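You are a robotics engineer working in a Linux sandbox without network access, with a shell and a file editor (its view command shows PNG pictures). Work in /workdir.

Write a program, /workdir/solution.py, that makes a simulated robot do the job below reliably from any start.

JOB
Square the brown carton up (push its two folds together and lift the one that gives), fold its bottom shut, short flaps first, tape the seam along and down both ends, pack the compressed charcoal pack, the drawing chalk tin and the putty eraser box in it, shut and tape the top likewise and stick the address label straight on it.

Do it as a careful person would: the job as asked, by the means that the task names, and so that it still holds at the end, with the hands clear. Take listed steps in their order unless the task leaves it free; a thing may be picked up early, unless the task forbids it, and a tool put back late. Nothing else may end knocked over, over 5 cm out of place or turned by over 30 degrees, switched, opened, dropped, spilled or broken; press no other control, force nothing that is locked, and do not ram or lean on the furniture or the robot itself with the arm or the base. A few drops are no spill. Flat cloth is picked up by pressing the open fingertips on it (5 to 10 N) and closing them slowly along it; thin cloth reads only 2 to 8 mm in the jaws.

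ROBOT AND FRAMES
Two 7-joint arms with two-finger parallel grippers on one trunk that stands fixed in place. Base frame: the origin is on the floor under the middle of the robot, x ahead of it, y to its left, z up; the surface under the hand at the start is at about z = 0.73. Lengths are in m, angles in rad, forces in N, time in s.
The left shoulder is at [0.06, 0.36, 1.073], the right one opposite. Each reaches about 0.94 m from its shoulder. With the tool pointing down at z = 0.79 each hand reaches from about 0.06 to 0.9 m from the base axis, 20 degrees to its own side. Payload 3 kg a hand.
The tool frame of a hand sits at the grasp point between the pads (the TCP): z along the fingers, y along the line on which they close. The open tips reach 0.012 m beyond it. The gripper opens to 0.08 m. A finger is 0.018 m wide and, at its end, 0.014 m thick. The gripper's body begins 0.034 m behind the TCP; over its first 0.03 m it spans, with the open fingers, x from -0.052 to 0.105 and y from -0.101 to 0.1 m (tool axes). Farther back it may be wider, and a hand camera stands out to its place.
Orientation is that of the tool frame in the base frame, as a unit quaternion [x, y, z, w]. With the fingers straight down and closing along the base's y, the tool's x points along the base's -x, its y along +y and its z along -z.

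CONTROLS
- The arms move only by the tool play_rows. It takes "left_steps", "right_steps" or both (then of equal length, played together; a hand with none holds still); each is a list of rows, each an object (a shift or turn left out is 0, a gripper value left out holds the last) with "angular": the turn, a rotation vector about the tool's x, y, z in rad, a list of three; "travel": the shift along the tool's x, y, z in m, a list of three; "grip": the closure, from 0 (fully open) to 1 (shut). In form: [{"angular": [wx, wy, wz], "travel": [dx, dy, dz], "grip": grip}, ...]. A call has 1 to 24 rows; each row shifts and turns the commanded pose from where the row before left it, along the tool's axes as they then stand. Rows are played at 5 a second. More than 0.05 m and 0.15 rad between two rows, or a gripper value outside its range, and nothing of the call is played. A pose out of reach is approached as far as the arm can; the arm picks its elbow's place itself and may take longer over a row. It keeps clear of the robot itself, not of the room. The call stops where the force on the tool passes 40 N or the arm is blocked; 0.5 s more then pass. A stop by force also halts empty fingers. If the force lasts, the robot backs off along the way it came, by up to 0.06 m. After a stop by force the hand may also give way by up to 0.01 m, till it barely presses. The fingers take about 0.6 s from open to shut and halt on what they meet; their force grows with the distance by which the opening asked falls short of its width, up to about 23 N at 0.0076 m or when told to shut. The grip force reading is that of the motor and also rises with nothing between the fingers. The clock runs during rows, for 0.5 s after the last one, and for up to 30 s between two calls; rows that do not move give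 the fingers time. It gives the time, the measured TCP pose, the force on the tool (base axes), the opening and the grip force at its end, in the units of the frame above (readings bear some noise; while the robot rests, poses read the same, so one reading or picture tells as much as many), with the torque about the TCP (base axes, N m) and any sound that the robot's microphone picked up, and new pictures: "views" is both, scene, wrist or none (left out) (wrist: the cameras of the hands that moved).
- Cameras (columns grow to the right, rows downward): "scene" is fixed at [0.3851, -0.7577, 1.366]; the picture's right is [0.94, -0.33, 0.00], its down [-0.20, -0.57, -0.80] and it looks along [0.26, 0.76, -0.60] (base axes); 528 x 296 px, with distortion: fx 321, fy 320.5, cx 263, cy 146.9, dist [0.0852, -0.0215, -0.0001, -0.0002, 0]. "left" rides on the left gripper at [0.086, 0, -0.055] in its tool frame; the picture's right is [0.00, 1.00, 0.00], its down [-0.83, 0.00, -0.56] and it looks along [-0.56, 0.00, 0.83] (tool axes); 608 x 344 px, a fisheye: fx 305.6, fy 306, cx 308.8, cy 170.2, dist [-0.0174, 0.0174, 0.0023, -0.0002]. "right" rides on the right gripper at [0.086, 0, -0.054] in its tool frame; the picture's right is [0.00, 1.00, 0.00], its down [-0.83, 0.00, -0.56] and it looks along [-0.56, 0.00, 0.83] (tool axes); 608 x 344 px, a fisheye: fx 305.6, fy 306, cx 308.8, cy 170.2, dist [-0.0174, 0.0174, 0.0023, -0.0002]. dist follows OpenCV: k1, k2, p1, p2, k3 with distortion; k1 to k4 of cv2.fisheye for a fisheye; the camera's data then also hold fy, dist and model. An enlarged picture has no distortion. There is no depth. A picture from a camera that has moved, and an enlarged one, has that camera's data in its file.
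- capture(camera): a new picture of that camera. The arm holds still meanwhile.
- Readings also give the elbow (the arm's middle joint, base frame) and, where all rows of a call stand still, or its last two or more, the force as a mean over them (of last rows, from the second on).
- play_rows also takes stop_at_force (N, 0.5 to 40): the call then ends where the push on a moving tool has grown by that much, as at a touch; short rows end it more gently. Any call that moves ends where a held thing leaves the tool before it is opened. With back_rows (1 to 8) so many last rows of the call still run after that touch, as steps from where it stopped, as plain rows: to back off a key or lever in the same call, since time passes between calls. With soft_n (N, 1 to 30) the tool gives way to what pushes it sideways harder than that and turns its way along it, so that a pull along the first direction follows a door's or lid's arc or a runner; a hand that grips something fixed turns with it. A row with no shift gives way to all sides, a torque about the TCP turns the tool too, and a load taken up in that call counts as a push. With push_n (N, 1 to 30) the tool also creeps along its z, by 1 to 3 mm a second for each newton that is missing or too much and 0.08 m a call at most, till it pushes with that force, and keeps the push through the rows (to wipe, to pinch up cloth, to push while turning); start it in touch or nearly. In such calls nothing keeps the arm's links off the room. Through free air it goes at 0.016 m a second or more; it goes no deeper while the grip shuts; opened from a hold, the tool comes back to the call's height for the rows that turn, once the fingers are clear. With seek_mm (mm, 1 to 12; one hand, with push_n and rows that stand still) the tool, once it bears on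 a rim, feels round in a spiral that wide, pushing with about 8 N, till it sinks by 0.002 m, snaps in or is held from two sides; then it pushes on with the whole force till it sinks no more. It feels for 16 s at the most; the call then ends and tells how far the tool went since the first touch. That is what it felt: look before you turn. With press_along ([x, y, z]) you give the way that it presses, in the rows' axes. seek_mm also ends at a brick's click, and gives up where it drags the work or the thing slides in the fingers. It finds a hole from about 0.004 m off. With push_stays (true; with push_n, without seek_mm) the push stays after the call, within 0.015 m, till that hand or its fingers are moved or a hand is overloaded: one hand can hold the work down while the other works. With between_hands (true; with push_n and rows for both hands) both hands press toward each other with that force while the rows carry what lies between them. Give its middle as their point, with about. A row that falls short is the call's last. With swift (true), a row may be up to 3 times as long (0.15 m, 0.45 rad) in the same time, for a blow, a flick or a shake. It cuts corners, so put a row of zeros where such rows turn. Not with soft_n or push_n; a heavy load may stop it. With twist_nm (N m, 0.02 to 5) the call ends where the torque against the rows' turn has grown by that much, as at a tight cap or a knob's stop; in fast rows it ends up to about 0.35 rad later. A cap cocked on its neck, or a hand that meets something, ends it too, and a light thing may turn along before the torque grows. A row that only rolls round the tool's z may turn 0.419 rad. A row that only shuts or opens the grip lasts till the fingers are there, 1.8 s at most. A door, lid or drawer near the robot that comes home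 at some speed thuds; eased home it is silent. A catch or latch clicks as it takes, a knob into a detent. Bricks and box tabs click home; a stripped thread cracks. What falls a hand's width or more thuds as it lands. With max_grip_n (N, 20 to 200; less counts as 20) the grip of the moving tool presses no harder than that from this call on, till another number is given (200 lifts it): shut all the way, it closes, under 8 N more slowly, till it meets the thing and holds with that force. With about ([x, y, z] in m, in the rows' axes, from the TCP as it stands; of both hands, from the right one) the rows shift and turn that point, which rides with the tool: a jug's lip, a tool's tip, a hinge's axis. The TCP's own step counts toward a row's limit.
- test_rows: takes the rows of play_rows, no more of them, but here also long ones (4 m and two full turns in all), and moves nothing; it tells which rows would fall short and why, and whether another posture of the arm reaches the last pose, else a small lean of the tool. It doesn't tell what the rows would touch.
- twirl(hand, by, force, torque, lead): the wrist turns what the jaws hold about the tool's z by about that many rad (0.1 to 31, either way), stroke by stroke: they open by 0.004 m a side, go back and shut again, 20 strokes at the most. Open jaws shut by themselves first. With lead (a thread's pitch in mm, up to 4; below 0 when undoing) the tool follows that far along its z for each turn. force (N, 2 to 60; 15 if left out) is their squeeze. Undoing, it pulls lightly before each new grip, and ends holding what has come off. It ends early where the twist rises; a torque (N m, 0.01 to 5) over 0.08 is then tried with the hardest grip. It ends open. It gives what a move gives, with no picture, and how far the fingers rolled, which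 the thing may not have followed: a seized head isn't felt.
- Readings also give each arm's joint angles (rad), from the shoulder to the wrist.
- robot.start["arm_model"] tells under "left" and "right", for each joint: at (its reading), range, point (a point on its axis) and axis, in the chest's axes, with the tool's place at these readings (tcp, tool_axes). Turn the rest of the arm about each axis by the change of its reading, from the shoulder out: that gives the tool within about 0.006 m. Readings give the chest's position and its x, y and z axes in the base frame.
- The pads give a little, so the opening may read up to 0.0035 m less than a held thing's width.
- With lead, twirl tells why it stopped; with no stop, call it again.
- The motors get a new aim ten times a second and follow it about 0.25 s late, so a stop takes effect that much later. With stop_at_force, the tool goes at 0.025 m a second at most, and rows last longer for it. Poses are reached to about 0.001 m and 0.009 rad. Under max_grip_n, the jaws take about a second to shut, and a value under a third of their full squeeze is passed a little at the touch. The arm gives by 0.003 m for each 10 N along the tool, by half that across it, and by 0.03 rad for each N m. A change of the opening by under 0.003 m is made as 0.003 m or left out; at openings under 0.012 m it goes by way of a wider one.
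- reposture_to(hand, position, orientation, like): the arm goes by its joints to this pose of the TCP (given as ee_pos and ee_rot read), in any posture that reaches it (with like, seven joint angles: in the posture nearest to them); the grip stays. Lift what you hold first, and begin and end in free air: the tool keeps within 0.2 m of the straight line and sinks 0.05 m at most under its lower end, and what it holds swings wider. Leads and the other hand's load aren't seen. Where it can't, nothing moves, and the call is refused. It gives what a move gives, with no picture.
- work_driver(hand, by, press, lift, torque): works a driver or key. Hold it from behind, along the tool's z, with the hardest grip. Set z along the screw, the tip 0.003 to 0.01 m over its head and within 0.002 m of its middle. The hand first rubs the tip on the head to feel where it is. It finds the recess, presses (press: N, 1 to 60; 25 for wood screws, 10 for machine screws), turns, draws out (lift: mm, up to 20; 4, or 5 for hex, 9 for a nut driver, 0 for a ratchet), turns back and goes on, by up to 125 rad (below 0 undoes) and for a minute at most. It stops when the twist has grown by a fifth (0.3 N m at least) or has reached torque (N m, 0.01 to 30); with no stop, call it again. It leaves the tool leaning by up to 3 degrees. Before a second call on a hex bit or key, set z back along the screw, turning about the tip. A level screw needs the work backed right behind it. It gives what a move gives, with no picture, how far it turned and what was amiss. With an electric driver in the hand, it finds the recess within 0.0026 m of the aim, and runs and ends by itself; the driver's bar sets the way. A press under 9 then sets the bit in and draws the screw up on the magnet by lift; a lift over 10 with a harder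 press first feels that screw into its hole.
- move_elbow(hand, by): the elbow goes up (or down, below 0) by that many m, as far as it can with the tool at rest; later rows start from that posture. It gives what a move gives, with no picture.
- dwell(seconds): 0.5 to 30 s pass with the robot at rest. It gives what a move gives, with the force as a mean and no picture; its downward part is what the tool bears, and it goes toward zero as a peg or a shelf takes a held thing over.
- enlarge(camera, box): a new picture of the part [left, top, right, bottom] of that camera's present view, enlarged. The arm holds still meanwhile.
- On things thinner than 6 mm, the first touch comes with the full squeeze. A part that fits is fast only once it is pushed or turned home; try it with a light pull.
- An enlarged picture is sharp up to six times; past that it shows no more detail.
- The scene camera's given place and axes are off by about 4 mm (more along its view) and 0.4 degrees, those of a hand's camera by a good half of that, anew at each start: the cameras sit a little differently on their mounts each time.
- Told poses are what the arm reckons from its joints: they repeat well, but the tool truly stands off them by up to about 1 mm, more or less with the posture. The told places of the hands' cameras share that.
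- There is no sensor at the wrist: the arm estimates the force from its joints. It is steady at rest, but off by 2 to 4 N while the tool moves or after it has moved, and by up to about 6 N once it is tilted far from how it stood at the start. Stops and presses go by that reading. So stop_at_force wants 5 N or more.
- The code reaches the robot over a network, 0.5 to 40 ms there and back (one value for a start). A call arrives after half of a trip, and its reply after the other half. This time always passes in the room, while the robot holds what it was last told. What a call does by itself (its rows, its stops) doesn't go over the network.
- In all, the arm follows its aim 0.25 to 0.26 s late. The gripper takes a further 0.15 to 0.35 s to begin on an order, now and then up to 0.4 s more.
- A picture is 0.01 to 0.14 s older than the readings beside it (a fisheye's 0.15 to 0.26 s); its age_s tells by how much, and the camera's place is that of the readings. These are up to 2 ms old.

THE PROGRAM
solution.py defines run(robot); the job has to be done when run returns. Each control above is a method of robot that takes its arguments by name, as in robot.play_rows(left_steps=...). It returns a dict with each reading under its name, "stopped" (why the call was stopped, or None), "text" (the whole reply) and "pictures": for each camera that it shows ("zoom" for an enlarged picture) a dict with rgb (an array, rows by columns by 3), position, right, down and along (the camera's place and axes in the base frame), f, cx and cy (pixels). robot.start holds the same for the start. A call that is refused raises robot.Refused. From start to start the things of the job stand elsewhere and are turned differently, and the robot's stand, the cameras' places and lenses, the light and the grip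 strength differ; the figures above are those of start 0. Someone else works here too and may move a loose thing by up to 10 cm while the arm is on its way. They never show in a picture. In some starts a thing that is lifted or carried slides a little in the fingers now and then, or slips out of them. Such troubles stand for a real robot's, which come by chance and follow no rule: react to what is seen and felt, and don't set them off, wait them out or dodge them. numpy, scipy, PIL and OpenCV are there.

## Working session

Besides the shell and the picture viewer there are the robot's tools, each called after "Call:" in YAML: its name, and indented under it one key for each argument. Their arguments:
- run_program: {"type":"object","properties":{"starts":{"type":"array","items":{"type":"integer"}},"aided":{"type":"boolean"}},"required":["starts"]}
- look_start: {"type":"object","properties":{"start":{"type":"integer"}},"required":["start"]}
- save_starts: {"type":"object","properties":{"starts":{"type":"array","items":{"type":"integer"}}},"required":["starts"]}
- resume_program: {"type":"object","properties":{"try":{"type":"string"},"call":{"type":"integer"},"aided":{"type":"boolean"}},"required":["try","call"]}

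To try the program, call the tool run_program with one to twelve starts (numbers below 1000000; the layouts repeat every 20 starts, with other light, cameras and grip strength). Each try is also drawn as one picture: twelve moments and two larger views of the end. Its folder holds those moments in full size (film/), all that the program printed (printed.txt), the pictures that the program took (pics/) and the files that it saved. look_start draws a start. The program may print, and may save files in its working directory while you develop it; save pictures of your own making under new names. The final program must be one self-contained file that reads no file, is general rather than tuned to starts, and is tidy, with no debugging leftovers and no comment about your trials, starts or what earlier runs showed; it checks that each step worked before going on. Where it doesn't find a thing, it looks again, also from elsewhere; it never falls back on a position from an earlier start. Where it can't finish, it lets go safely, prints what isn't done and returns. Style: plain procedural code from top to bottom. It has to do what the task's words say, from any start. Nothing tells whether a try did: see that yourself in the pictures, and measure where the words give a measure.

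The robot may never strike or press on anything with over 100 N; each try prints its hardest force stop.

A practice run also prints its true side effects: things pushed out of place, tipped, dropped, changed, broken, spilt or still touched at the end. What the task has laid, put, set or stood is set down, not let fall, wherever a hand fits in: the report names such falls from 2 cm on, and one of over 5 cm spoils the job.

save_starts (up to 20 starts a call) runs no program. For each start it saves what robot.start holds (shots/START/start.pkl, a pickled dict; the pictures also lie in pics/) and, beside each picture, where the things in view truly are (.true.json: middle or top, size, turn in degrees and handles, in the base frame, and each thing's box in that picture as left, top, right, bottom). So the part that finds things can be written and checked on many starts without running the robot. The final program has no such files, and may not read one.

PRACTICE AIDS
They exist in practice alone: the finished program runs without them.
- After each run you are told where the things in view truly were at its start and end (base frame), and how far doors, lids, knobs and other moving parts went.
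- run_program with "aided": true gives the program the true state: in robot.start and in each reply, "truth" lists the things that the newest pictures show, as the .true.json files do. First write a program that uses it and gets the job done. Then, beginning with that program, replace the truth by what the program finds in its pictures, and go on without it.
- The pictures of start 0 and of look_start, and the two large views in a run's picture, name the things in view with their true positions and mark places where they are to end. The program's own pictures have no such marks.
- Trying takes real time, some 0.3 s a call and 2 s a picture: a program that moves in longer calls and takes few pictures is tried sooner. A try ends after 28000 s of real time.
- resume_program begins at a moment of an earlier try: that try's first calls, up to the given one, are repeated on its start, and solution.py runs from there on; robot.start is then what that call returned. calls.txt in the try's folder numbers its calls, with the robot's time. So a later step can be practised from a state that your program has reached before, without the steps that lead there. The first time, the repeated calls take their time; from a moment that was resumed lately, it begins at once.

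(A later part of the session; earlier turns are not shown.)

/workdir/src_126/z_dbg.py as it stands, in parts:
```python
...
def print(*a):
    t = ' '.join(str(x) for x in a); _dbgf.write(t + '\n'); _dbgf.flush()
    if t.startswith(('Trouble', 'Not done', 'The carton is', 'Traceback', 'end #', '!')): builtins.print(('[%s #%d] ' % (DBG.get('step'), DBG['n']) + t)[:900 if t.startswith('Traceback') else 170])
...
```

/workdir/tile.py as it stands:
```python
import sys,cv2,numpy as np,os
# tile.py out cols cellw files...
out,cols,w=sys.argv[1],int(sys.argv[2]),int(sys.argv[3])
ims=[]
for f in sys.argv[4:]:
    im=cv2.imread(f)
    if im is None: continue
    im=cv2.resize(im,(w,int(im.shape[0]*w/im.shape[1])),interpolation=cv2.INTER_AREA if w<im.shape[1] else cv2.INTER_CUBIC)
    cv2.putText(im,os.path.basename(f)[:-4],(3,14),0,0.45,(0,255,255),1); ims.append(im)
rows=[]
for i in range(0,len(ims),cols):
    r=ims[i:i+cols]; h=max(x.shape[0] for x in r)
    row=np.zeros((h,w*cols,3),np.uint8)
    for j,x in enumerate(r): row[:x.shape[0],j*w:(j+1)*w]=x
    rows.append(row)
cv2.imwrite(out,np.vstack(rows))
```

Call:
run_program:
  starts: [231,242,256,243,247,246]
  aided: true

```text
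start 231: the program ran to its end; ended at 857 s after 480 calls; force stops 0; side effects: none; picture: runs/127_start231/film.png
truly, at the start (base frame, m): brown carton middle [0.593, -0.155, 0.732], turned -90.0 degrees; compressed charcoal pack middle [0.589, 0.137, 0.76], turned -89.0 degrees; brown carton inside top [0.553, -0.155, 0.813], turned -90.0 degrees; drawing chalk tin middle [0.499, 0.151, 0.759], turned -89.0 degrees; putty eraser box middle [0.51, 0.036, 0.765], turned 1.0 degrees; address label middle [0.699, 0.034, 0.805], turned -86.0 degrees; order board middle [0.544, 0.106, 0.746], turned -89.0 degrees; brown carton back bottom flap middle [0.507, -0.315, 0.741], turned to 0.0 degrees (shut 90.0, open 0.0); brown carton back wall middle [0.593, -0.315, 0.741], turned to 178.0 degrees (shut 90.0, open 0.0); brown carton right bottom flap middle [0.511, -0.345, 0.735], turned to -0.0 degrees (shut 90.0, open 0.0); brown carton right wall middle [0.593, -0.345, 0.735], turned to 2.0 degrees (shut 90.0, open 0.0); label feeder middle [0.725, 0.035, 0.767], turned -86.0 degrees; brown carton front bottom flap middle [0.507, -0.155, 0.732], turned to 0.0 degrees (shut 90.0, open 0.0); brown carton back top flap middle [0.679, -0.315, 0.741], turned to 0.0 degrees (shut 90.0, open 0.0); brown carton left bottom flap middle [0.511, -0.125, 0.738], turned to 0.0 degrees (shut 90.0, open 0.0); brown carton right top flap middle [0.676, -0.345, 0.735], turned to -0.0 degrees (shut 90.0, open 0.0)
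truly, at the end (base frame, m): brown carton middle [0.628, -0.338, 0.777], turned -179.0 degrees; address label middle [0.617, -0.217, 0.825], turned -90.0 degrees; order board middle [0.544, 0.106, 0.746], turned -89.0 degrees; red tape gun middle [0.658, -0.532, 0.759], turned 23.0 degrees; brown carton front top flap middle [0.627, -0.297, 0.823], turned to 90.2 degrees (shut 90.0, open 0.0); label feeder middle [0.725, 0.035, 0.767], turned -86.0 degrees; brown carton right top flap middle [0.552, -0.256, 0.819], turned to 90.2 degrees (shut 90.0, open 0.0)
truly, parts that move: brown carton back bottom flap turns from 90 (shut) to 0 (open) degrees: 0 at the start, -2.5 to 90.3 on the way, 90 at the end; brown carton back wall turns from 90 (shut) to 0 (open) degrees: 178 at the start, 45 to 178 on the way, 92.4 at the end; brown carton right bottom flap turns from 90 (shut) to 0 (open) degrees: -0 at the start, -0 to 149.8 on the way, 89.7 at the end; brown carton right wall turns from 90 (shut) to 0 (open) degrees: 2 at the start, 2 to 135 on the way, 87.6 at the end; brown carton front bottom flap turns from 90 (shut) to 0 (open) degrees: 0 at the start, -0.4 to 90 on the way, 90 at the end; brown carton back top flap turns from 90 (shut) to 0 (open) degrees: 0 at the start, -84.7 to 90.3 on the way, 90.3 at the end; brown carton left bottom flap turns from 90 (shut) to 0 (open) degrees: 0 at the start, 0 to 152.9 on the way, 89.7 at the end; brown carton right top flap turns from 90 (shut) to 0 (open) degrees: -0 at the start, -0 to 152.9 on the way, 90.2 at the end
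[15 #408] Trouble: the tape gun slipped out of the jaws
[20 #480] The carton is packed, taped and labelled.
[20 #480] end #480 t857 cpu 21

start 242: the program ran to its end; ended at 816 s after 456 calls; force stops 0; side effects: none; picture: runs/127_start242/film.png
truly, at the start (base frame, m): brown carton middle [0.698, -0.082, 0.732], turned -92.0 degrees; compressed charcoal pack middle [0.607, 0.13, 0.76], turned 88.0 degrees; brown carton inside top [0.658, -0.081, 0.813], turned -92.0 degrees; drawing chalk tin middle [0.696, 0.112, 0.759], turned 88.0 degrees; putty eraser box middle [0.69, 0.227, 0.765], turned 178.0 degrees; address label middle [0.818, 0.123, 0.805], turned -85.0 degrees; brown carton back bottom flap middle [0.607, -0.24, 0.741], turned to 0.0 degrees (shut 90.0, open 0.0); brown carton back wall middle [0.693, -0.242, 0.741], turned to 178.0 degrees (shut 90.0, open 0.0); order board middle [0.653, 0.158, 0.746], turned 88.0 degrees; brown carton back top flap middle [0.78, -0.244, 0.741], turned to 0.0 degrees (shut 90.0, open 0.0); brown carton front bottom flap middle [0.611, -0.08, 0.732], turned to 0.0 degrees (shut 90.0, open 0.0); brown carton left bottom flap middle [0.616, -0.05, 0.738], turned to 0.0 degrees (shut 90.0, open 0.0); brown carton left wall middle [0.699, -0.052, 0.738], turned to 2.0 degrees (shut 90.0, open 0.0); red tape gun middle [0.76, -0.518, 0.759], turned -6.0 degrees; label feeder middle [0.844, 0.125, 0.767], turned -85.0 degrees; brown carton front top flap middle [0.784, -0.084, 0.732], turned to 0.0 degrees (shut 90.0, open 0.0)
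truly, at the end (base frame, m): brown carton middle [0.668, -0.263, 0.777], turned 180.0 degrees; address label middle [0.66, -0.142, 0.825], turned -90.0 degrees; order board middle [0.653, 0.158, 0.746], turned 88.0 degrees; brown carton back top flap middle [0.667, -0.14, 0.823], turned to 90.3 degrees (shut 90.0, open 0.0)
truly, parts that move: brown carton back bottom flap turns from 90 (shut) to 0 (open) degrees: 0 at the start, -2.3 to 90.3 on the way, 90 at the end; brown carton back wall turns from 90 (shut) to 0 (open) degrees: 178 at the start, 45 to 178 on the way, 90.6 at the end; brown carton back top flap turns from 90 (shut) to 0 (open) degrees: 0 at the start, -84.9 to 90.3 on the way, 90.3 at the end; brown carton front bottom flap turns from 90 (shut) to 0 (open) degrees: 0 at the start, -0.1 to 90.3 on the way, 90 at the end; brown carton left bottom flap turns from 90 (shut) to 0 (open) degrees: 0 at the start, 0 to 147.6 on the way, 89.7 at the end; brown carton left wall turns from 90 (shut) to 0 (open) degrees: 2 at the start, 2 to 135 on the way, 89.4 at the end; brown carton front top flap turns from 90 (shut) to 0 (open) degrees: 0 at the start, -84.9 to 90.3 on the way, 90.2 at the end; brown carton right bottom flap turns from 90 (shut) to 0 (open) degrees: -0 at the start, -0 to 148.9 on the way, 89.7 at the end
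[20 #456] The carton is packed, taped and labelled.
[20 #456] end #456 t816 cpu 19

start 256: the program ran to its end; ended at 875 s after 482 calls; force stops 0; side effects: none; picture: runs/127_start256/film.png
truly, at the start (base frame, m): brown carton middle [0.644, -0.19, 0.732], turned -70.0 degrees; compressed charcoal pack middle [0.647, 0.13, 0.76], turned -87.0 degrees; brown carton inside top [0.606, -0.203, 0.813], turned -70.0 degrees; drawing chalk tin middle [0.556, 0.14, 0.759], turned -87.0 degrees; putty eraser box middle [0.573, 0.026, 0.765], turned 3.0 degrees; address label middle [0.771, 0.109, 0.805], turned -105.0 degrees; order board middle [0.604, 0.097, 0.746], turned -87.0 degrees; brown carton left bottom flap middle [0.556, -0.189, 0.738], turned to 0.0 degrees (shut 90.0, open 0.0); brown carton front bottom flap middle [0.562, -0.219, 0.732], turned to 0.0 degrees (shut 90.0, open 0.0); brown carton left wall middle [0.634, -0.161, 0.738], turned to 2.0 degrees (shut 90.0, open 0.0); brown carton back bottom flap middle [0.616, -0.369, 0.741], turned to 0.0 degrees (shut 90.0, open 0.0); label feeder middle [0.796, 0.102, 0.767], turned -105.0 degrees; brown carton right bottom flap middle [0.629, -0.396, 0.735], turned to -0.0 degrees (shut 90.0, open 0.0); brown carton back wall middle [0.697, -0.34, 0.741], turned to 178.0 degrees (shut 90.0, open 0.0); brown carton left top flap middle [0.711, -0.134, 0.738], turned to 0.0 degrees (shut 90.0, open 0.0); brown carton front top flap middle [0.725, -0.161, 0.732], turned to 0.0 degrees (shut 90.0, open 0.0)
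truly, at the end (base frame, m): brown carton middle [0.623, -0.322, 0.777], turned -180.0 degrees; address label middle [0.613, -0.2, 0.825], turned -90.0 degrees; order board middle [0.604, 0.097, 0.746], turned -87.0 degrees; brown carton front top flap middle [0.623, -0.282, 0.823], turned to 90.3 degrees (shut 90.0, open 0.0); red tape gun middle [0.731, -0.515, 0.759], turned 17.0 degrees; brown carton right top flap middle [0.549, -0.24, 0.818], turned to 92.1 degrees (shut 90.0, open 0.0)
truly, parts that move: brown carton left bottom flap turns from 90 (shut) to 0 (open) degrees: 0 at the start, 0 to 153.1 on the way, 89.7 at the end; brown carton front bottom flap turns from 90 (shut) to 0 (open) degrees: 0 at the start, 0 to 90.3 on the way, 90 at the end; brown carton left wall turns from 90 (shut) to 0 (open) degrees: 2 at the start, 2 to 135 on the way, 88.1 at the end; brown carton back bottom flap turns from 90 (shut) to 0 (open) degrees: 0 at the start, -2.5 to 90.3 on the way, 90 at the end; brown carton right bottom flap turns from 90 (shut) to 0 (open) degrees: -0 at the start, -0 to 152.7 on the way, 89.7 at the end; brown carton back wall turns from 90 (shut) to 0 (open) degrees: 178 at the start, 45 to 178 on the way, 91.9 at the end; brown carton left top flap turns from 90 (shut) to 0 (open) degrees: 0 at the start, 0 to 153.6 on the way, 92.5 at the end; brown carton front top flap turns from 90 (shut) to 0 (open) degrees: 0 at the start, -85.8 to 90.4 on the way, 90.3 at the end
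[15 #373] Trouble: the tape gun has slid in the jaws
[20 #482] The carton is packed, taped and labelled.
[20 #482] end #482 t874 cpu 20

start 243: the program ran to its end; ended at 832 s after 464 calls; force stops 0; side effects: none; picture: runs/127_start243/film.png
truly, at the start (base frame, m): brown carton middle [0.541, -0.174, 0.732], turned -82.0 degrees; compressed charcoal pack middle [0.55, 0.145, 0.76], turned -88.0 degrees; brown carton inside top [0.502, -0.18, 0.813], turned -82.0 degrees; drawing chalk tin middle [0.459, 0.157, 0.759], turned -88.0 degrees; putty eraser box middle [0.473, 0.043, 0.765], turned 2.0 degrees; address label middle [0.663, 0.121, 0.805], turned -104.0 degrees; label feeder middle [0.688, 0.115, 0.767], turned -104.0 degrees; brown carton back bottom flap middle [0.478, -0.344, 0.741], turned to 0.0 degrees (shut 90.0, open 0.0); brown carton front bottom flap middle [0.456, -0.186, 0.732], turned to 0.0 degrees (shut 90.0, open 0.0); brown carton back wall middle [0.564, -0.332, 0.741], turned to 178.0 degrees (shut 90.0, open 0.0); brown carton left bottom flap middle [0.455, -0.156, 0.738], turned to 0.0 degrees (shut 90.0, open 0.0); brown carton left wall middle [0.537, -0.144, 0.738], turned to 2.0 degrees (shut 90.0, open 0.0); brown carton right bottom flap middle [0.486, -0.374, 0.735], turned to -0.0 degrees (shut 90.0, open 0.0); order board middle [0.506, 0.114, 0.746], turned -88.0 degrees; brown carton back top flap middle [0.649, -0.32, 0.741], turned to 0.0 degrees (shut 90.0, open 0.0); brown carton front top flap middle [0.626, -0.162, 0.732], turned to 0.0 degrees (shut 90.0, open 0.0)
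truly, at the end (base frame, m): brown carton middle [0.626, -0.307, 0.777], turned -179.0 degrees; address label middle [0.613, -0.186, 0.825], turned -89.0 degrees; order board middle [0.506, 0.114, 0.746], turned -88.0 degrees; red tape gun middle [0.598, -0.518, 0.759], turned 14.0 degrees; label feeder middle [0.688, 0.115, 0.767], turned -104.0 degrees; brown carton front top flap middle [0.625, -0.267, 0.823], turned to 90.2 degrees (shut 90.0, open 0.0)
truly, parts that move: brown carton back bottom flap turns from 90 (shut) to 0 (open) degrees: 0 at the start, -2.4 to 90.3 on the way, 90 at the end; brown carton front bottom flap turns from 90 (shut) to 0 (open) degrees: 0 at the start, -0.2 to 90.3 on the way, 90 at the end; brown carton back wall turns from 90 (shut) to 0 (open) degrees: 178 at the start, 45 to 178 on the way, 92.4 at the end; brown carton left bottom flap turns from 90 (shut) to 0 (open) degrees: 0 at the start, 0 to 148 on the way, 89.7 at the end; brown carton left wall turns from 90 (shut) to 0 (open) degrees: 2 at the start, 2 to 135 on the way, 87.6 at the end; brown carton right bottom flap turns from 90 (shut) to 0 (open) degrees: -0 at the start, -0 to 149.7 on the way, 89.7 at the end; brown carton back top flap turns from 90 (shut) to 0 (open) degrees: 0 at the start, -85.1 to 90.3 on the way, 90.3 at the end; brown carton front top flap turns from 90 (shut) to 0 (open) degrees: 0 at the start, -86.4 to 90.3 on the way, 90.2 at the end
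[20 #464] The carton is packed, taped and labelled.
[20 #464] end #464 t832 cpu 19

start 247: the program ran to its end; ended at 862 s after 475 calls; force stops 0; side effects: none; picture: runs/127_start247/film.png
truly, at the start (base frame, m): brown carton middle [0.543, -0.155, 0.732], turned -90.0 degrees; compressed charcoal pack middle [0.552, 0.13, 0.76], turned -90.0 degrees; brown carton inside top [0.503, -0.155, 0.813], turned -90.0 degrees; drawing chalk tin middle [0.462, 0.145, 0.759], turned -90.0 degrees; putty eraser box middle [0.472, 0.03, 0.765], turned 0.0 degrees; address label middle [0.66, 0.09, 0.805], turned -90.0 degrees; order board middle [0.507, 0.1, 0.746], turned -90.0 degrees; brown carton back wall middle [0.543, -0.315, 0.741], turned to 178.0 degrees (shut 90.0, open 0.0); brown carton back bottom flap middle [0.457, -0.315, 0.741], turned to 0.0 degrees (shut 90.0, open 0.0); brown carton front bottom flap middle [0.457, -0.155, 0.732], turned to 0.0 degrees (shut 90.0, open 0.0); brown carton left wall middle [0.543, -0.125, 0.738], turned to 2.0 degrees (shut 90.0, open 0.0); brown carton left bottom flap middle [0.461, -0.125, 0.738], turned to 0.0 degrees (shut 90.0, open 0.0); brown carton right wall middle [0.543, -0.345, 0.735], turned to 2.0 degrees (shut 90.0, open 0.0); brown carton right bottom flap middle [0.461, -0.345, 0.735], turned to -0.0 degrees (shut 90.0, open 0.0); brown carton back top flap middle [0.629, -0.315, 0.741], turned to 0.0 degrees (shut 90.0, open 0.0); brown carton front top flap middle [0.629, -0.155, 0.732], turned to 0.0 degrees (shut 90.0, open 0.0)
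truly, at the end (base frame, m): brown carton middle [0.627, -0.317, 0.777], turned -179.0 degrees; address label middle [0.615, -0.198, 0.825], turned -89.0 degrees; red tape gun middle [0.574, -0.544, 0.759], turned 11.0 degrees; order board middle [0.507, 0.1, 0.746], turned -90.0 degrees; label feeder middle [0.686, 0.09, 0.767], turned -90.0 degrees; brown carton front top flap middle [0.627, -0.276, 0.823], turned to 90.2 degrees (shut 90.0, open 0.0)
truly, parts that move: brown carton back wall turns from 90 (shut) to 0 (open) degrees: 178 at the start, 45 to 178 on the way, 92.4 at the end; brown carton back bottom flap turns from 90 (shut) to 0 (open) degrees: 0 at the start, -2.5 to 90.3 on the way, 90 at the end; brown carton front bottom flap turns from 90 (shut) to 0 (open) degrees: 0 at the start, 0 to 90.3 on the way, 90 at the end; brown carton left wall turns from 90 (shut) to 0 (open) degrees: 2 at the start, 2 to 135 on the way, 87.6 at the end; brown carton left bottom flap turns from 90 (shut) to 0 (open) degrees: 0 at the start, 0 to 150.5 on the way, 89.7 at the end; brown carton right wall turns from 90 (shut) to 0 (open) degrees: 2 at the start, 2 to 135 on the way, 87.6 at the end; brown carton right bottom flap turns from 90 (shut) to 0 (open) degrees: -0 at the start, -0 to 153.1 on the way, 89.7 at the end; brown carton back top flap turns from 90 (shut) to 0 (open) degrees: 0 at the start, -84.7 to 90.4 on the way, 90.3 at the end
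[20 #475] The carton is packed, taped and labelled.
[20 #475] end #475 t862 cpu 20

start 246: the program ran to its end; ended at 853 s after 467 calls; force stops 0; side effects: none; picture: runs/127_start246/film.png
truly, at the start (base frame, m): brown carton middle [0.562, -0.218, 0.732], turned -10.0 degrees; compressed charcoal pack middle [0.501, 0.088, 0.76], turned 84.0 degrees; brown carton inside top [0.555, -0.257, 0.813], turned -10.0 degrees; drawing chalk tin middle [0.589, 0.064, 0.759], turned 84.0 degrees; putty eraser box middle [0.59, 0.179, 0.765], turned 174.0 degrees; address label middle [0.724, 0.109, 0.805], turned -96.0 degrees; brown carton left bottom flap middle [0.518, -0.294, 0.738], turned to 0.0 degrees (shut 90.0, open 0.0); brown carton front bottom flap middle [0.547, -0.303, 0.732], turned to 0.0 degrees (shut 90.0, open 0.0); label feeder middle [0.75, 0.106, 0.767], turned -96.0 degrees; brown carton back bottom flap middle [0.705, -0.33, 0.741], turned to 0.0 degrees (shut 90.0, open 0.0); order board middle [0.548, 0.113, 0.746], turned 84.0 degrees; brown carton left wall middle [0.532, -0.213, 0.738], turned to 2.0 degrees (shut 90.0, open 0.0); red tape gun middle [0.645, -0.548, 0.759], turned -8.0 degrees; brown carton back wall middle [0.719, -0.245, 0.741], turned to 178.0 degrees (shut 90.0, open 0.0); brown carton left top flap middle [0.546, -0.132, 0.738], turned to 0.0 degrees (shut 90.0, open 0.0); brown carton front top flap middle [0.576, -0.133, 0.732], turned to 0.0 degrees (shut 90.0, open 0.0)
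truly, at the end (base frame, m): brown carton middle [0.626, -0.308, 0.777], turned 180.0 degrees; address label middle [0.613, -0.187, 0.825], turned -90.0 degrees; order board middle [0.554, 0.114, 0.746], turned 85.0 degrees; red tape gun middle [0.648, -0.547, 0.759], turned -8.0 degrees; label feeder middle [0.749, 0.107, 0.767], turned -96.0 degrees; brown carton front top flap middle [0.627, -0.268, 0.823], turned to 90.2 degrees (shut 90.0, open 0.0)
truly, parts that move: brown carton left bottom flap turns from 90 (shut) to 0 (open) degrees: 0 at the start, 0 to 148.9 on the way, 89.7 at the end; brown carton front bottom flap turns from 90 (shut) to 0 (open) degrees: 0 at the start, -0.4 to 90.3 on the way, 90 at the end; brown carton back bottom flap turns from 90 (shut) to 0 (open) degrees: 0 at the start, -2.3 to 90.3 on the way, 90 at the end; brown carton left wall turns from 90 (shut) to 0 (open) degrees: 2 at the start, 2 to 135 on the way, 87.7 at the end; brown carton back wall turns from 90 (shut) to 0 (open) degrees: 178 at the start, 45 to 178 on the way, 92.3 at the end; brown carton left top flap turns from 90 (shut) to 0 (open) degrees: 0 at the start, 0 to 151.9 on the way, 91.1 at the end; brown carton front top flap turns from 90 (shut) to 0 (open) degrees: 0 at the start, -85.5 to 90.3 on the way, 90.2 at the end; brown carton back top flap turns from 90 (shut) to 0 (open) degrees: 0 at the start, -84.1 to 90.3 on the way, 90.3 at the end
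[20 #467] The carton is packed, taped and labelled.
[20 #467] end #467 t853 cpu 26
```

```bash
cd /workdir; cat t39.py; for d in runs/127*; do echo $d; grep -h "GAINS" $d/dbg.txt | awk 'NR%3==0'; grep -h "DROOP" $d/dbg.txt | tr '\n' ' '; echo; grep -h "lay_out_flat" $d/log.txt | grep -o "R\[[^]]*\] F\[[^]]*\]" | tr '\n' ' '; echo; done
```

```text
from dv import *
import sys,re
ims=[]
for r in sys.argv[1:]:
    d=glob.glob(f'runs/{r}*')[0]; L=open(d+'/dbg.txt').read().split('\n'); LL=open(d+'/log.txt').read().split('\n')
    last=None
    for i,l in enumerate(L):
        m=re.match(r'  fit (\d+) brown (stan|upri) \S+ \((\S+) (\S+) (\S+)\)',l)
        if m: last=m
        if l.startswith('GAINS') and L[i-1].startswith('GAINS') and L[i-2].startswith('GAINS'):
            n=next(int(x.split()[0]) for x in LL if x and int(x.split()[0])>int(last.group(1))+1 and ' capt ' in x)
            v=view(r,n); box=placed(float(last.group(3)),float(last.group(4)),TABLE+(ON_FLAPS if last.group(2)=='stan' else ON_BOTTOM),float(last.group(5)))
            a=wall(v,box,1); b=cv2.resize(np.ascontiguousarray(v['rgb'][:,:,::-1]),(371,210)); cv2.putText(a,f'{r[-3:]} {n}',(12,200),0,0.6,(0,255,255),1); ims.append(np.hstack([a[:210],b]))
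sheet(ims,3)
runs/127_start231
GAINS [0.29 0.24 0.25 0.24]
GAINS [0.25 0.23 0.21 0.23]
DROOP 0.99 1.07 0.2 DROOP 1.0 1.07 0.1 
R[0.593, -0.2354, 0.7783] F[-0.8, 0.6, 1.2] R[0.5931, -0.2358, 0.7544] F[-4.4, 0.4, 18.0] R[0.6204, -0.3678, 0.7545] F[-5.7, -0.2, 14.0] R[0.6193, -0.3676, 0.7786] F[0.3, -0.6, -0.1] 
runs/127_start242
GAINS [0.25 0.21 0.2  0.19]
GAINS [0.27 0.25 0.23 0.24]
DROOP 1.0 1.03 -0.0 DROOP 0.99 1.01 0.2 
R[0.6964, -0.1601, 0.7789] F[-2.8, -0.7, 0.6] R[0.6972, -0.1606, 0.755] F[-5.7, -0.9, 13.6] R[0.6978, -0.2916, 0.7548] F[-6.9, 0.8, 13.3] R[0.6967, -0.2941, 0.7786] F[-2.0, 0.3, 0.3] 
runs/127_start243
GAINS [0.3  0.25 0.23 0.21]
GAINS [0.29 0.23 0.22 0.22]
DROOP 1.01 1.09 -0.2 DROOP 1.01 1.09 -0.3 
R[0.5519, -0.2563, 0.7769] F[0.9, -0.4, 1.0] R[0.5522, -0.2551, 0.755] F[-0.9, -1.8, 15.0] R[0.6201, -0.3381, 0.7551] F[-5.3, -0.7, 15.6] R[0.6201, -0.337, 0.7788] F[0.6, -1.5, 0.1] 
runs/127_start246
GAINS [0.27 0.21 0.21 0.21]
GAINS [0.26 0.2  0.22 0.22]
DROOP 0.97 1.07 0.7 DROOP 0.97 1.02 0.7 
R[0.6406, -0.231, 0.7788] F[0.2, 0.0, -1.0] R[0.6404, -0.2308, 0.7551] F[-4.1, -1.7, 11.3] R[0.5803, -0.3658, 0.755] F[-2.8, 2.9, 12.7] R[0.6212, -0.3393, 0.7549] F[-1.4, -3.2, 11.3] R[0.6194, -0.338, 0.7782] F[1.4, -1.4, -0.5] 
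runs/127_start247
GAINS [0.26 0.23 0.23 0.23]
GAINS [0.26 0.23 0.22 0.23]
DROOP 1.0 1.02 -0.0 DROOP 1.0 0.98 0.0 
R[0.5433, -0.2324, 0.7792] F[1.3, 0.3, 0.3] R[0.5442, -0.2333, 0.7551] F[-4.4, -0.4, 18.3] R[0.6204, -0.3476, 0.7551] F[-5.8, -0.6, 18.6] R[0.6193, -0.3478, 0.7786] F[1.7, -0.1, 0.4] 
runs/127_start256
GAINS [0.27 0.24 0.23 0.22]
GAINS [0.28 0.25 0.24 0.22]
DROOP 1.01 1.05 -0.2 DROOP 1.19 1.13 -5.6 DROOP 1.01 1.03 -0.2 
R[0.6695, -0.2653, 0.7796] F[-0.9, 0.0, -0.6] R[0.67, -0.2645, 0.7549] F[-2.7, -0.2, 14.7] R[0.6433, -0.3546, 0.7546] F[-5.2, -4.7, 14.8] R[0.6418, -0.3525, 0.7776] F[-0.5, 0.6, -0.6] 
```

View /workdir/runs/127_start231/film.png

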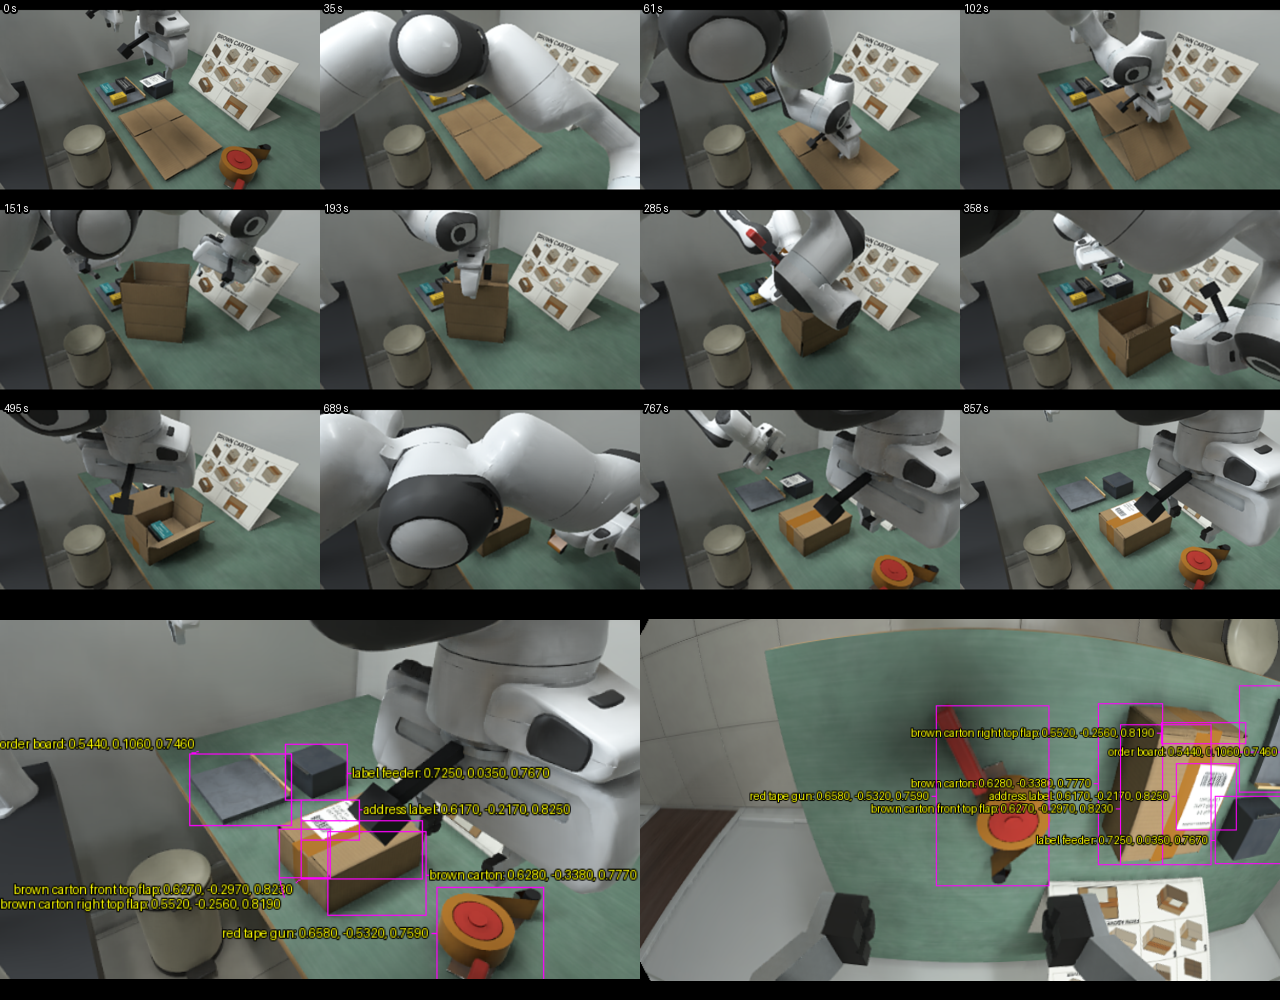

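```bash
cd /workdir; ls v | head -50; ls runs | head -12; ls runs/001*/pics | head -30; grep -n "Trouble\|^!\|fit\|==" runs/126_start220/dbg.txt | sed -n '/== 6/,$p' | cut -c1-150 | head -90
```

```text
a.png
all0.png
all1.png
b.png
e_124.png
e_125.png
e_126.png
e_127.png
e_128.png
e_129.png
e_130.png
e_131.png
e_132.png
pl0.png
pl13.png
pl2.png
pl3.png
pl6.png
pl8.png
t.png
t2.png
top.png
w.pkl
002_start0
003_start0
004_start11
005_start14
006_start14
007_start14
008_start14
009_start14
010_start14
011_start14
012_start14
013_start14
26:== 6 tape the bottom  #125 t226
27:  fit 127 brown stan q0.92 (0.622 -0.178 -0.4) [88 54 55 88 88] err 1.4 -1.1 -0.4 bbf=52 fbf=53 lbf=90 lw=88 rbf=89
28:  fit 132 red gun_ q1.00 (0.655 -0.695 -0.0) err 4.0 0.5 -0.0 
29:  fit 136 red gun_ q1.00 (0.656 -0.695 0.2) err 4.2 0.6 0.2 
30:! plan {'gun': [35, 22, 13]}
32:! dropped tape gun [ 0.76 -0.18  1.03]
33:Trouble: the tape gun slipped out of the jaws
34:  fit 151 brown stan q0.90 (0.614 -0.177 -0.9) [89 61 52 88 88] err 1.6 -0.8 0.1 bbf=58 fbf=53 lbf=90 lw=89 rbf=88
35:  fit 156 red gun_ q0.00 (0.759 -0.175 0.2) err -85.9 -4.5 2.2 
36:  fit 156 red gun_ q0.22 (0.922 -0.083 -122.8) err 76.9 88.2 59.2 
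37:  fit 158 red gun_ q0.00 (0.759 -0.175 0.2) err -85.9 -4.5 2.2 
38:  fit 158 red gun_ q0.39 (0.900 -0.136 -59.2) err 55.5 34.9 -57.2 
39:  fit 156 gun f q0.08 (0.774 -0.160 26.0) [-20 -57] err -70.4 10.6 28.0 bbf=58 fbf=53 lbf=90 lw=89 rbf=88
40:  fit 156 gun f q0.22 (0.873 -0.115 55.0) [-3 32] err 28.1 55.9 57.0 bbf=58 fbf=53 lbf=90 lw=89 rbf=88
41:  fit 156 gun f q0.02 (0.719 -0.190 18.3) [163  28] err -125.4 -19.1 20.3 bbf=58 fbf=53 lbf=90 lw=89 rbf=88
42:  fit 156 gun f q0.25 (0.860 -0.177 -102.0) [171   5] err 15.3 -6.6 80.0 bbf=58 fbf=53 lbf=90 lw=89 rbf=88
43:  fit 156 gun f q0.07 (0.797 -0.167 24.9) [-86 -25] err -47.3 4.2 26.9 bbf=58 fbf=53 lbf=90 lw=89 rbf=88
44:  fit 156 gun f q0.16 (0.608 0.026 -75.7) [-93 -21] err -237.1 196.6 -73.7 bbf=58 fbf=53 lbf=90 lw=89 rbf=88
45:  fit 156 gun f q0.14 (0.793 -0.178 -5.2) [-91  33] err -51.4 -7.0 -3.2 bbf=58 fbf=53 lbf=90 lw=89 rbf=88
46:  fit 156 gun f q0.17 (0.826 -0.126 -40.6) [-95  13] err -18.8 45.1 -38.6 bbf=58 fbf=53 lbf=90 lw=89 rbf=88
47:  fit 156 gun f q0.09 (0.770 -0.169 -13.0) [-78  51] err -74.6 2.1 -11.0 bbf=58 fbf=53 lbf=90 lw=89 rbf=88
48:  fit 156 gun f q0.20 (0.897 -0.249 58.3) [-72  53] err 52.7 -78.4 60.3 bbf=58 fbf=53 lbf=90 lw=89 rbf=88
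49:  fit 156 gun f q0.08 (0.794 -0.190 4.2) [-80 190] err -51.1 -19.4 6.2 bbf=58 fbf=53 lbf=90 lw=89 rbf=88
50:  fit 156 gun f q0.18 (0.904 -0.110 -84.3) [-90 188] err 59.7 61.2 -82.3 bbf=58 fbf=53 lbf=90 lw=89 rbf=88
51:  fit 160 red gun_ q0.12 (0.840 -0.168 -154.1) err -4.4 3.1 27.9 
52:  fit 160 red gun_ q0.24 (0.797 -0.176 -222.8) err -48.2 -5.6 -40.8 
53:  fit 158 gun f q0.08 (0.872 -0.166 -135.6) [-15  36] err 27.5 5.2 46.4 bbf=58 fbf=53 lbf=90 lw=89 rbf=88
54:  fit 158 gun f q0.16 (0.884 -0.118 -275.4) [0 0] err 39.2 52.7 86.6 bbf=58 fbf=53 lbf=90 lw=89 rbf=88
55:  fit 158 gun f q0.20 (0.860 -0.179 -118.0) [178 -14] err 14.7 -7.9 64.0 bbf=58 fbf=53 lbf=90 lw=89 rbf=88
56:  fit 158 gun f q0.15 (0.907 -0.201 -99.0) [168   8] err 62.0 -30.2 83.0 bbf=58 fbf=53 lbf=90 lw=89 rbf=88
57:  fit 158 gun f q0.17 (0.874 -0.167 -107.6) [-80 -22] err 29.3 3.3 74.4 bbf=58 fbf=53 lbf=90 lw=89 rbf=88
58:  fit 158 gun f q0.25 (0.896 -0.201 -145.5) [-86 -14] err 51.1 -29.9 36.5 bbf=58 fbf=53 lbf=90 lw=89 rbf=88
59:  fit 158 gun f q0.31 (0.885 -0.162 -97.6) [-71  29] err 40.2 9.0 84.4 bbf=58 fbf=53 lbf=90 lw=89 rbf=88
60:  fit 158 gun f q0.25 (0.897 -0.194 -110.8) [-83   7] err 52.0 -23.7 71.2 bbf=58 fbf=53 lbf=90 lw=89 rbf=88
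61:  fit 158 gun f q0.15 (0.883 -0.165 -102.3) [-91  50] err 38.2 5.8 79.7 bbf=58 fbf=53 lbf=90 lw=89 rbf=88
62:  fit 158 gun f q0.23 (0.890 -0.188 5.9) [-79  41] err 44.8 -17.0 7.9 bbf=58 fbf=53 lbf=90 lw=89 rbf=88
63:  fit 158 gun f q0.11 (0.865 -0.171 -86.5) [-100  194] err 20.1 -0.4 -84.5 bbf=58 fbf=53 lbf=90 lw=89 rbf=88
64:  fit 158 gun f q0.22 (0.895 -0.187 -174.8) [-97 176] err 49.9 -16.3 7.2 bbf=58 fbf=53 lbf=90 lw=89 rbf=88
65:  fit 162 red gun_ q0.12 (0.877 -0.174 0.5) err 32.4 -3.4 2.5 
66:  fit 162 red gun_ q0.30 (0.863 -0.149 -59.8) err 18.0 21.7 -57.8 
67:  fit 160 gun f q0.11 (0.887 -0.173 6.0) [ 8 -7] err 42.1 -1.8 8.0 bbf=58 fbf=53 lbf=90 lw=89 rbf=88
68:  fit 160 gun f q0.14 (0.828 -0.156 83.5) [25 32] err -17.2 14.6 85.5 bbf=58 fbf=53 lbf=90 lw=89 rbf=88
69:  fit 160 gun f q0.10 (0.906 -0.170 4.9) [180   1] err 60.8 0.9 6.9 bbf=58 fbf=53 lbf=90 lw=89 rbf=88
70:  fit 160 gun f q0.18 (0.856 -0.121 113.9) [168   1] err 11.6 49.6 -64.1 bbf=58 fbf=53 lbf=90 lw=89 rbf=88
71:  fit 160 gun f q0.13 (0.894 -0.183 8.5) [-78 -25] err 49.0 -12.2 10.5 bbf=58 fbf=53 lbf=90 lw=89 rbf=88
72:  fit 160 gun f q0.20 (0.896 -0.195 -153.6) [-86 -16] err 51.5 -23.9 28.4 bbf=58 fbf=53 lbf=90 lw=89 rbf=88
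73:  fit 160 gun f q0.16 (0.910 -0.179 2.9) [-80   2] err 64.7 -8.0 4.9 bbf=58 fbf=53 lbf=90 lw=89 rbf=88
74:  fit 160 gun f q0.19 (0.879 -0.165 -84.5) [-95  26] err 34.5 5.3 -82.5 bbf=58 fbf=53 lbf=90 lw=89 rbf=88
75:  fit 160 gun f q0.23 (0.894 -0.185 3.7) [-76  41] err 48.8 -14.3 5.7 bbf=58 fbf=53 lbf=90 lw=89 rbf=88
76:  fit 160 gun f q0.19 (0.895 -0.194 21.9) [-93  39] err 50.7 -23.6 23.9 bbf=58 fbf=53 lbf=90 lw=89 rbf=88
77:  fit 160 gun f q0.20 (0.897 -0.183 11.0) [-80 165] err 52.7 -12.7 13.0 bbf=58 fbf=53 lbf=90 lw=89 rbf=88
78:  fit 160 gun f q0.26 (0.895 -0.188 -174.7) [-96 182] err 50.7 -17.2 7.3 bbf=58 fbf=53 lbf=90 lw=89 rbf=88
79:Trouble: the tape gun is not to be seen
80:  fit 167 brown stan q0.90 (0.614 -0.177 -0.9) [89 61 52 88 88] err 1.6 -0.7 0.1 bbf=58 fbf=53 lbf=90 lw=89 rbf=88
81:  fit 172 red gun_ q0.22 (0.901 -0.160 -33.2) err 55.8 11.0 -31.2 
82:  fit 172 red gun_ q0.31 (0.814 -0.127 -36.6) err -30.3 44.1 -34.6 
83:  fit 174 red gun_ q0.23 (0.880 -0.151 -49.7) err 35.1 20.2 -47.7 
84:  fit 174 red gun_ q0.26 (0.865 -0.143 -51.5) err 20.6 27.3 -49.5 
85:  fit 172 gun f q0.07 (0.897 -0.165 -1.0) [  5 -12] err 52.5 6.2 1.0 bbf=58 fbf=53 lbf=90 rbf=88
86:  fit 172 gun f q0.31 (0.875 -0.132 -7.6) [-17 -42] err 30.7 38.5 -5.6 bbf=58 fbf=53 lbf=90 rbf=88
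87:  fit 172 gun f q0.17 (0.893 -0.159 11.5) [183   4] err 48.4 11.4 13.5 bbf=58 fbf=53 lbf=90 rbf=88
88:  fit 172 gun f q0.24 (0.913 -0.116 90.7) [189   1] err 68.1 54.8 -87.3 bbf=58 fbf=53 lbf=90 rbf=88
89:  fit 172 gun f q0.06 (0.888 -0.181 7.2) [-79 -20] err 43.6 -10.5 9.2 bbf=58 fbf=53 lbf=90 rbf=88
90:  fit 172 gun f q0.17 (0.843 -0.122 -130.7) [-89 -18] err -1.4 48.3 51.3 bbf=58 fbf=53 lbf=90 rbf=88
91:  fit 172 gun f q0.11 (0.886 -0.181 -2.4) [-95  -1] err 41.6 -10.4 -0.4 bbf=58 fbf=53 lbf=90 rbf=88
92:  fit 172 gun f q0.22 (0.741 -0.091 -32.1) [-79  43] err -103.7 79.5 -30.1 bbf=58 fbf=53 lbf=90 rbf=88
93:  fit 172 gun f q0.18 (0.889 -0.182 1.4) [-92  48] err 44.5 -11.4 3.4 bbf=58 fbf=53 lbf=90 rbf=88
94:  fit 172 gun f q0.20 (0.896 -0.192 32.8) [-92  42] err 51.2 -21.7 34.8 bbf=58 fbf=53 lbf=90 rbf=88
95:  fit 172 gun f q0.08 (0.894 -0.182 5.7) [-92 157] err 49.5 -10.8 7.7 bbf=58 fbf=53 lbf=90 rbf=88
96:  fit 172 gun f q0.23 (0.828 -0.153 119.9) [-96 191] err -16.6 17.8 -58.1 bbf=58 fbf=53 lbf=90 rbf=88
97:  fit 176 red gun_ q0.00 (0.875 -0.132 -49.3) err 30.7 38.5 -47.3 
98:  fit 176 red gun_ q0.31 (0.780 -0.219 -242.8) err -64.6 -48.2 -60.8 
99:  fit 174 gun f q0.22 (0.876 -0.163 -118.7) [32 60] err 31.6 8.1 63.3 bbf=58 fbf=53 lbf=90 lw=89 rbf=88
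100:  fit 174 gun f q0.18 (0.845 -0.118 101.3) [16 -6] err 0.1 52.7 -76.7 bbf=58 fbf=53 lbf=90 lw=89 rbf=88
101:  fit 174 gun f q0.17 (0.851 -0.112 -124.2) [172 -64] err 6.2 58.6 57.8 bbf=58 fbf=53 lbf=90 lw=89 rbf=88
102:  fit 174 gun f q0.19 (0.849 -0.114 166.5) [187  55] err 4.7 57.2 -11.5 bbf=58 fbf=53 lbf=90 lw=89 rbf=88
103:  fit 174 gun f q0.08 (0.871 -0.138 -42.6) [-88 -16] err 26.2 33.0 -40.6 bbf=58 fbf=53 lbf=90 lw=89 rbf=88
104:  fit 174 gun f q0.20 (0.879 -0.186 -109.3) [-93 -20] err 34.5 -15.4 72.7 bbf=58 fbf=53 lbf=90 lw=89 rbf=88
105:  fit 174 gun f q0.10 (0.875 -0.130 -52.9) [-79   4] err 29.7 41.1 -50.9 bbf=58 fbf=53 lbf=90 lw=89 rbf=88
106:  fit 174 gun f q0.21 (0.887 -0.186 -86.5) [-99  16] err 41.8 -15.4 -84.5 bbf=58 fbf=53 lbf=90 lw=89 rbf=88
107:  fit 174 gun f q0.09 (0.888 -0.120 -85.2) [-79   8] err 43.7 50.7 -83.2 bbf=58 fbf=53 lbf=90 lw=89 rbf=88
108:  fit 174 gun f q0.17 (0.880 -0.183 67.3) [-88  49] err 35.0 -12.3 69.3 bbf=58 fbf=53 lbf=90 lw=89 rbf=88
109:  fit 174 gun f q0.07 (0.873 -0.136 -49.8) [-84 168] err 28.3 35.0 -47.8 bbf=58 fbf=53 lbf=90 lw=89 rbf=88
110:  fit 174 gun f q0.21 (0.890 -0.194 88.6) [-94 167] err 45.5 -23.3 -89.4 bbf=58 fbf=53 lbf=90 lw=89 rbf=88
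111:  fit 178 red gun_ q0.26 (0.888 -0.150 -46.2) err 43.7 20.7 -44.2 
112:  fit 178 red gun_ q0.27 (0.724 -0.053 -231.1) err -120.6 117.7 -49.1 
113:  fit 176 gun f q0.16 (0.863 -0.141 -73.8) [14 22] err 18.5 29.7 -71.8 bbf=58 fbf=53 lbf=90 lw=89 rbf=88
114:  fit 176 gun f q0.15 (0.891 -0.174 -54.6) [28 -3] err 46.7 -3.4 -52.6 bbf=58 fbf=53 lbf=90 lw=89 rbf=88
115:  fit 176 gun f q0.08 (0.867 -0.131 -50.2) [180   1] err 22.6 39.4 -48.2 bbf=58 fbf=53 lbf=90 lw=89 rbf=88
116:  fit 176 gun f q0.21 (0.899 -0.173 -63.3) [204  58] err 54.0 -2.6 -61.3 bbf=58 fbf=53 lbf=90 lw=89 rbf=88ls: cannot access 'runs/001*/pics': No such file or directory
```

```bash
cd /workdir; python3 - <<'EOF'
import glob,re
n=0
for d in sorted(glob.glob('runs/*')):
    try: L=open(d+'/log.txt').read().split('\n'); T=open(d+'/dbg.txt').read()
    except: continue
    if '! plan' in T or int(d[5:8])<75: continue
    full='== 0 ' in T
    n+= full and '== 14' in T
    for l in L:
        if 'left the tool' in l and 'short_flaps' not in l:
            m=re.findall(r'([LR])\[([^\]]*)\]',l)
            print(d[5:],l.split('|')[0][:70],m[-1] if m else '')
print(n)
EOF
```

```text
075_start3 235 t442 play travel:389<pack:1106  ('L', '0.4734, 0.0411, 0.9318')
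075_start7 127 t238 play roll:926<tape_seam:972  ('R', '0.7376, -0.338, 1.119')
077_start11 188 t356 play let_go:1308<<module>:74  ('R', '0.7805, -0.3445, 1.1213')
078_start11 191 t358 play experiment:1456<_run:1463  ('R', '0.7796, -0.2979, 1.1216')
084_start30 129 t234 play run_gun:1125<tape_seam:1164  ('R', '0.6221, -0.5057, 0.8643')
103_start101 292 t536 play run_gun:1214<tape_seam:1251  ('R', '0.6598, -0.4474, 0.9189')
103_start104 265 t477 play run_gun:1214<tape_seam:1251  ('R', '0.6302, -0.4627, 0.8636')
103_start104 383 t712 play run_gun:1233<tape_seam:1251  ('R', '0.6319, -0.4649, 0.8874')
104_start105 443 t806 play let_go:1502<<module>:74  ('R', '0.7165, -0.384, 1.0891')
109_start105 383 t689 play run_gun:1215<tape_seam:1255  ('R', '0.6661, -0.4415, 0.908')
109_start108 141 t258 play run_gun:1215<tape_seam:1255  ('R', '0.6232, -0.5265, 0.8489')
109_start108 167 t303 play roll:1169<run_gun:1216  ('R', '0.7829, -0.3056, 1.0543')
109_start108 345 t636 play travel:486<pack:1434  ('L', '0.5638, 0.1445, 0.8138')
109_start111 141 t261 play run_gun:1215<tape_seam:1255  ('R', '0.7111, -0.4723, 0.9984')
109_start111 226 t469 play run_gun:1237<tape_seam:1255  ('R', '0.6235, -0.5258, 0.8236')
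111_start115 172 t316 play run_gun:1222<tape_seam:1262  ('R', '0.6877, -0.4752, 0.9674')
111_start119 295 t510 play travel:487<pack:1441  ('L', '0.5656, 0.1, 0.9526')
121_start135 165 t311 play run_gun:1275<tape_seam:1293  ('R', '0.6255, -0.5221, 0.8424')
121_start140 261 t466 play travel:488<pack:1478  ('L', '0.5185, 0.1969, 0.9068')
121_start143 419 t759 play run_gun:1255<tape_seam:1293  ('R', '0.6303, -0.5017, 0.875')
121_start143 594 t1116 play travel:488<lay_gun:875  ('R', '0.6314, -0.6036, 0.9798')
121_start144 285 t503 play travel:488<pack:1478  ('L', '0.4798, 0.2343, 0.916')
121_start145 326 t584 play travel:488<pack:1478  ('L', '0.6101, 0.0664, 0.9564')
121_start145 350 t618 play travel:488<pack:1478  ('L', '0.6236, 0.1183, 0.8217')
123_start143 385 t685 play experiment:1788<_run:1795  ('R', '0.6361, -0.4921, 0.8198')
124_start143 396 t709 play one:1788<experiment:1793  ('R', '0.6373, -0.491, 0.8215')
124_start143 410 t730 play one:1788<experiment:1793  ('R', '0.7006, -0.4545, 0.9229')
125_start134 316 t561 play travel:488<pack:1492  ('L', '0.6195, 0.2306, 0.9517')
125_start143 270 t480 play travel:488<pack:1492  ('L', '0.5429, 0.1037, 0.9507')
127_start231 407 t735 play run_gun:1298<tape_seam:1316  ('R', '0.6127, -0.5527, 0.7848')
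66
```

View /workdir/runs/126_start220/film.png

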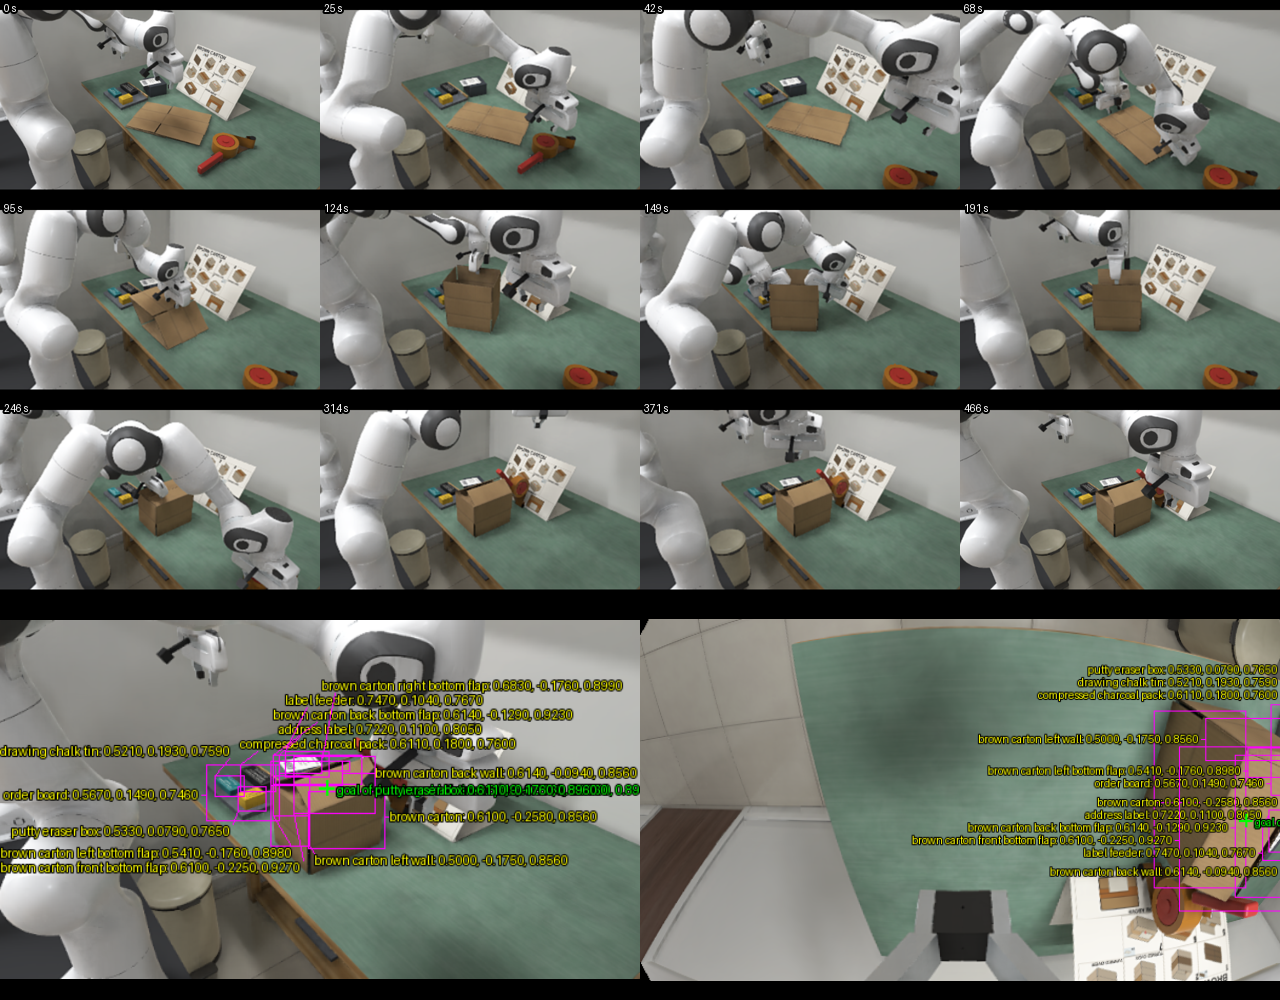

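```bash
cd /workdir; ls runs/002*/pics runs/003*/pics 2>/dev/null | head -40; find runs -name "*zoom*.png" | head
```

```text
runs/002_start0/pics:
000_left.json
000_left.png
000_right.json
000_right.png
000_scene.json
000_scene.png
002_right.json
002_right.png
004_right.json
004_right.png
005_zoom.json
005_zoom.png
006_zoom.json
006_zoom.png
009_right.json
009_right.png
010_zoom.json
010_zoom.png

runs/003_start0/pics:
000_left.json
000_left.png
000_right.json
000_right.png
000_scene.json
000_scene.png
002_right.json
002_right.png
003_zoom.json
003_zoom.png
005_right.json
005_right.png
006_zoom.json
006_zoom.png
009_right.json
009_right.png
010_zoom.json
010_zoom.png
013_right.json
runs/012_start14/pics/044_zoom.png
runs/012_start14/pics/029_zoom.png
runs/012_start14/pics/041_zoom.png
runs/012_start14/pics/039_zoom.png
runs/012_start14/pics/034_zoom.png
runs/012_start14/pics/031_zoom.png
runs/045_start14/pics/188_zoom.png
runs/005_start14/pics/021_zoom.png
runs/005_start14/pics/012_zoom.png
runs/005_start14/pics/003_zoom.png
```

```bash
cd /workdir; python3 tile.py v/a.png 2 640 runs/002_start0/pics/005_zoom.png runs/002_start0/pics/006_zoom.png runs/002_start0/pics/010_zoom.png runs/002_start0/pics/004_right.png
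```

```text
(no output)
```

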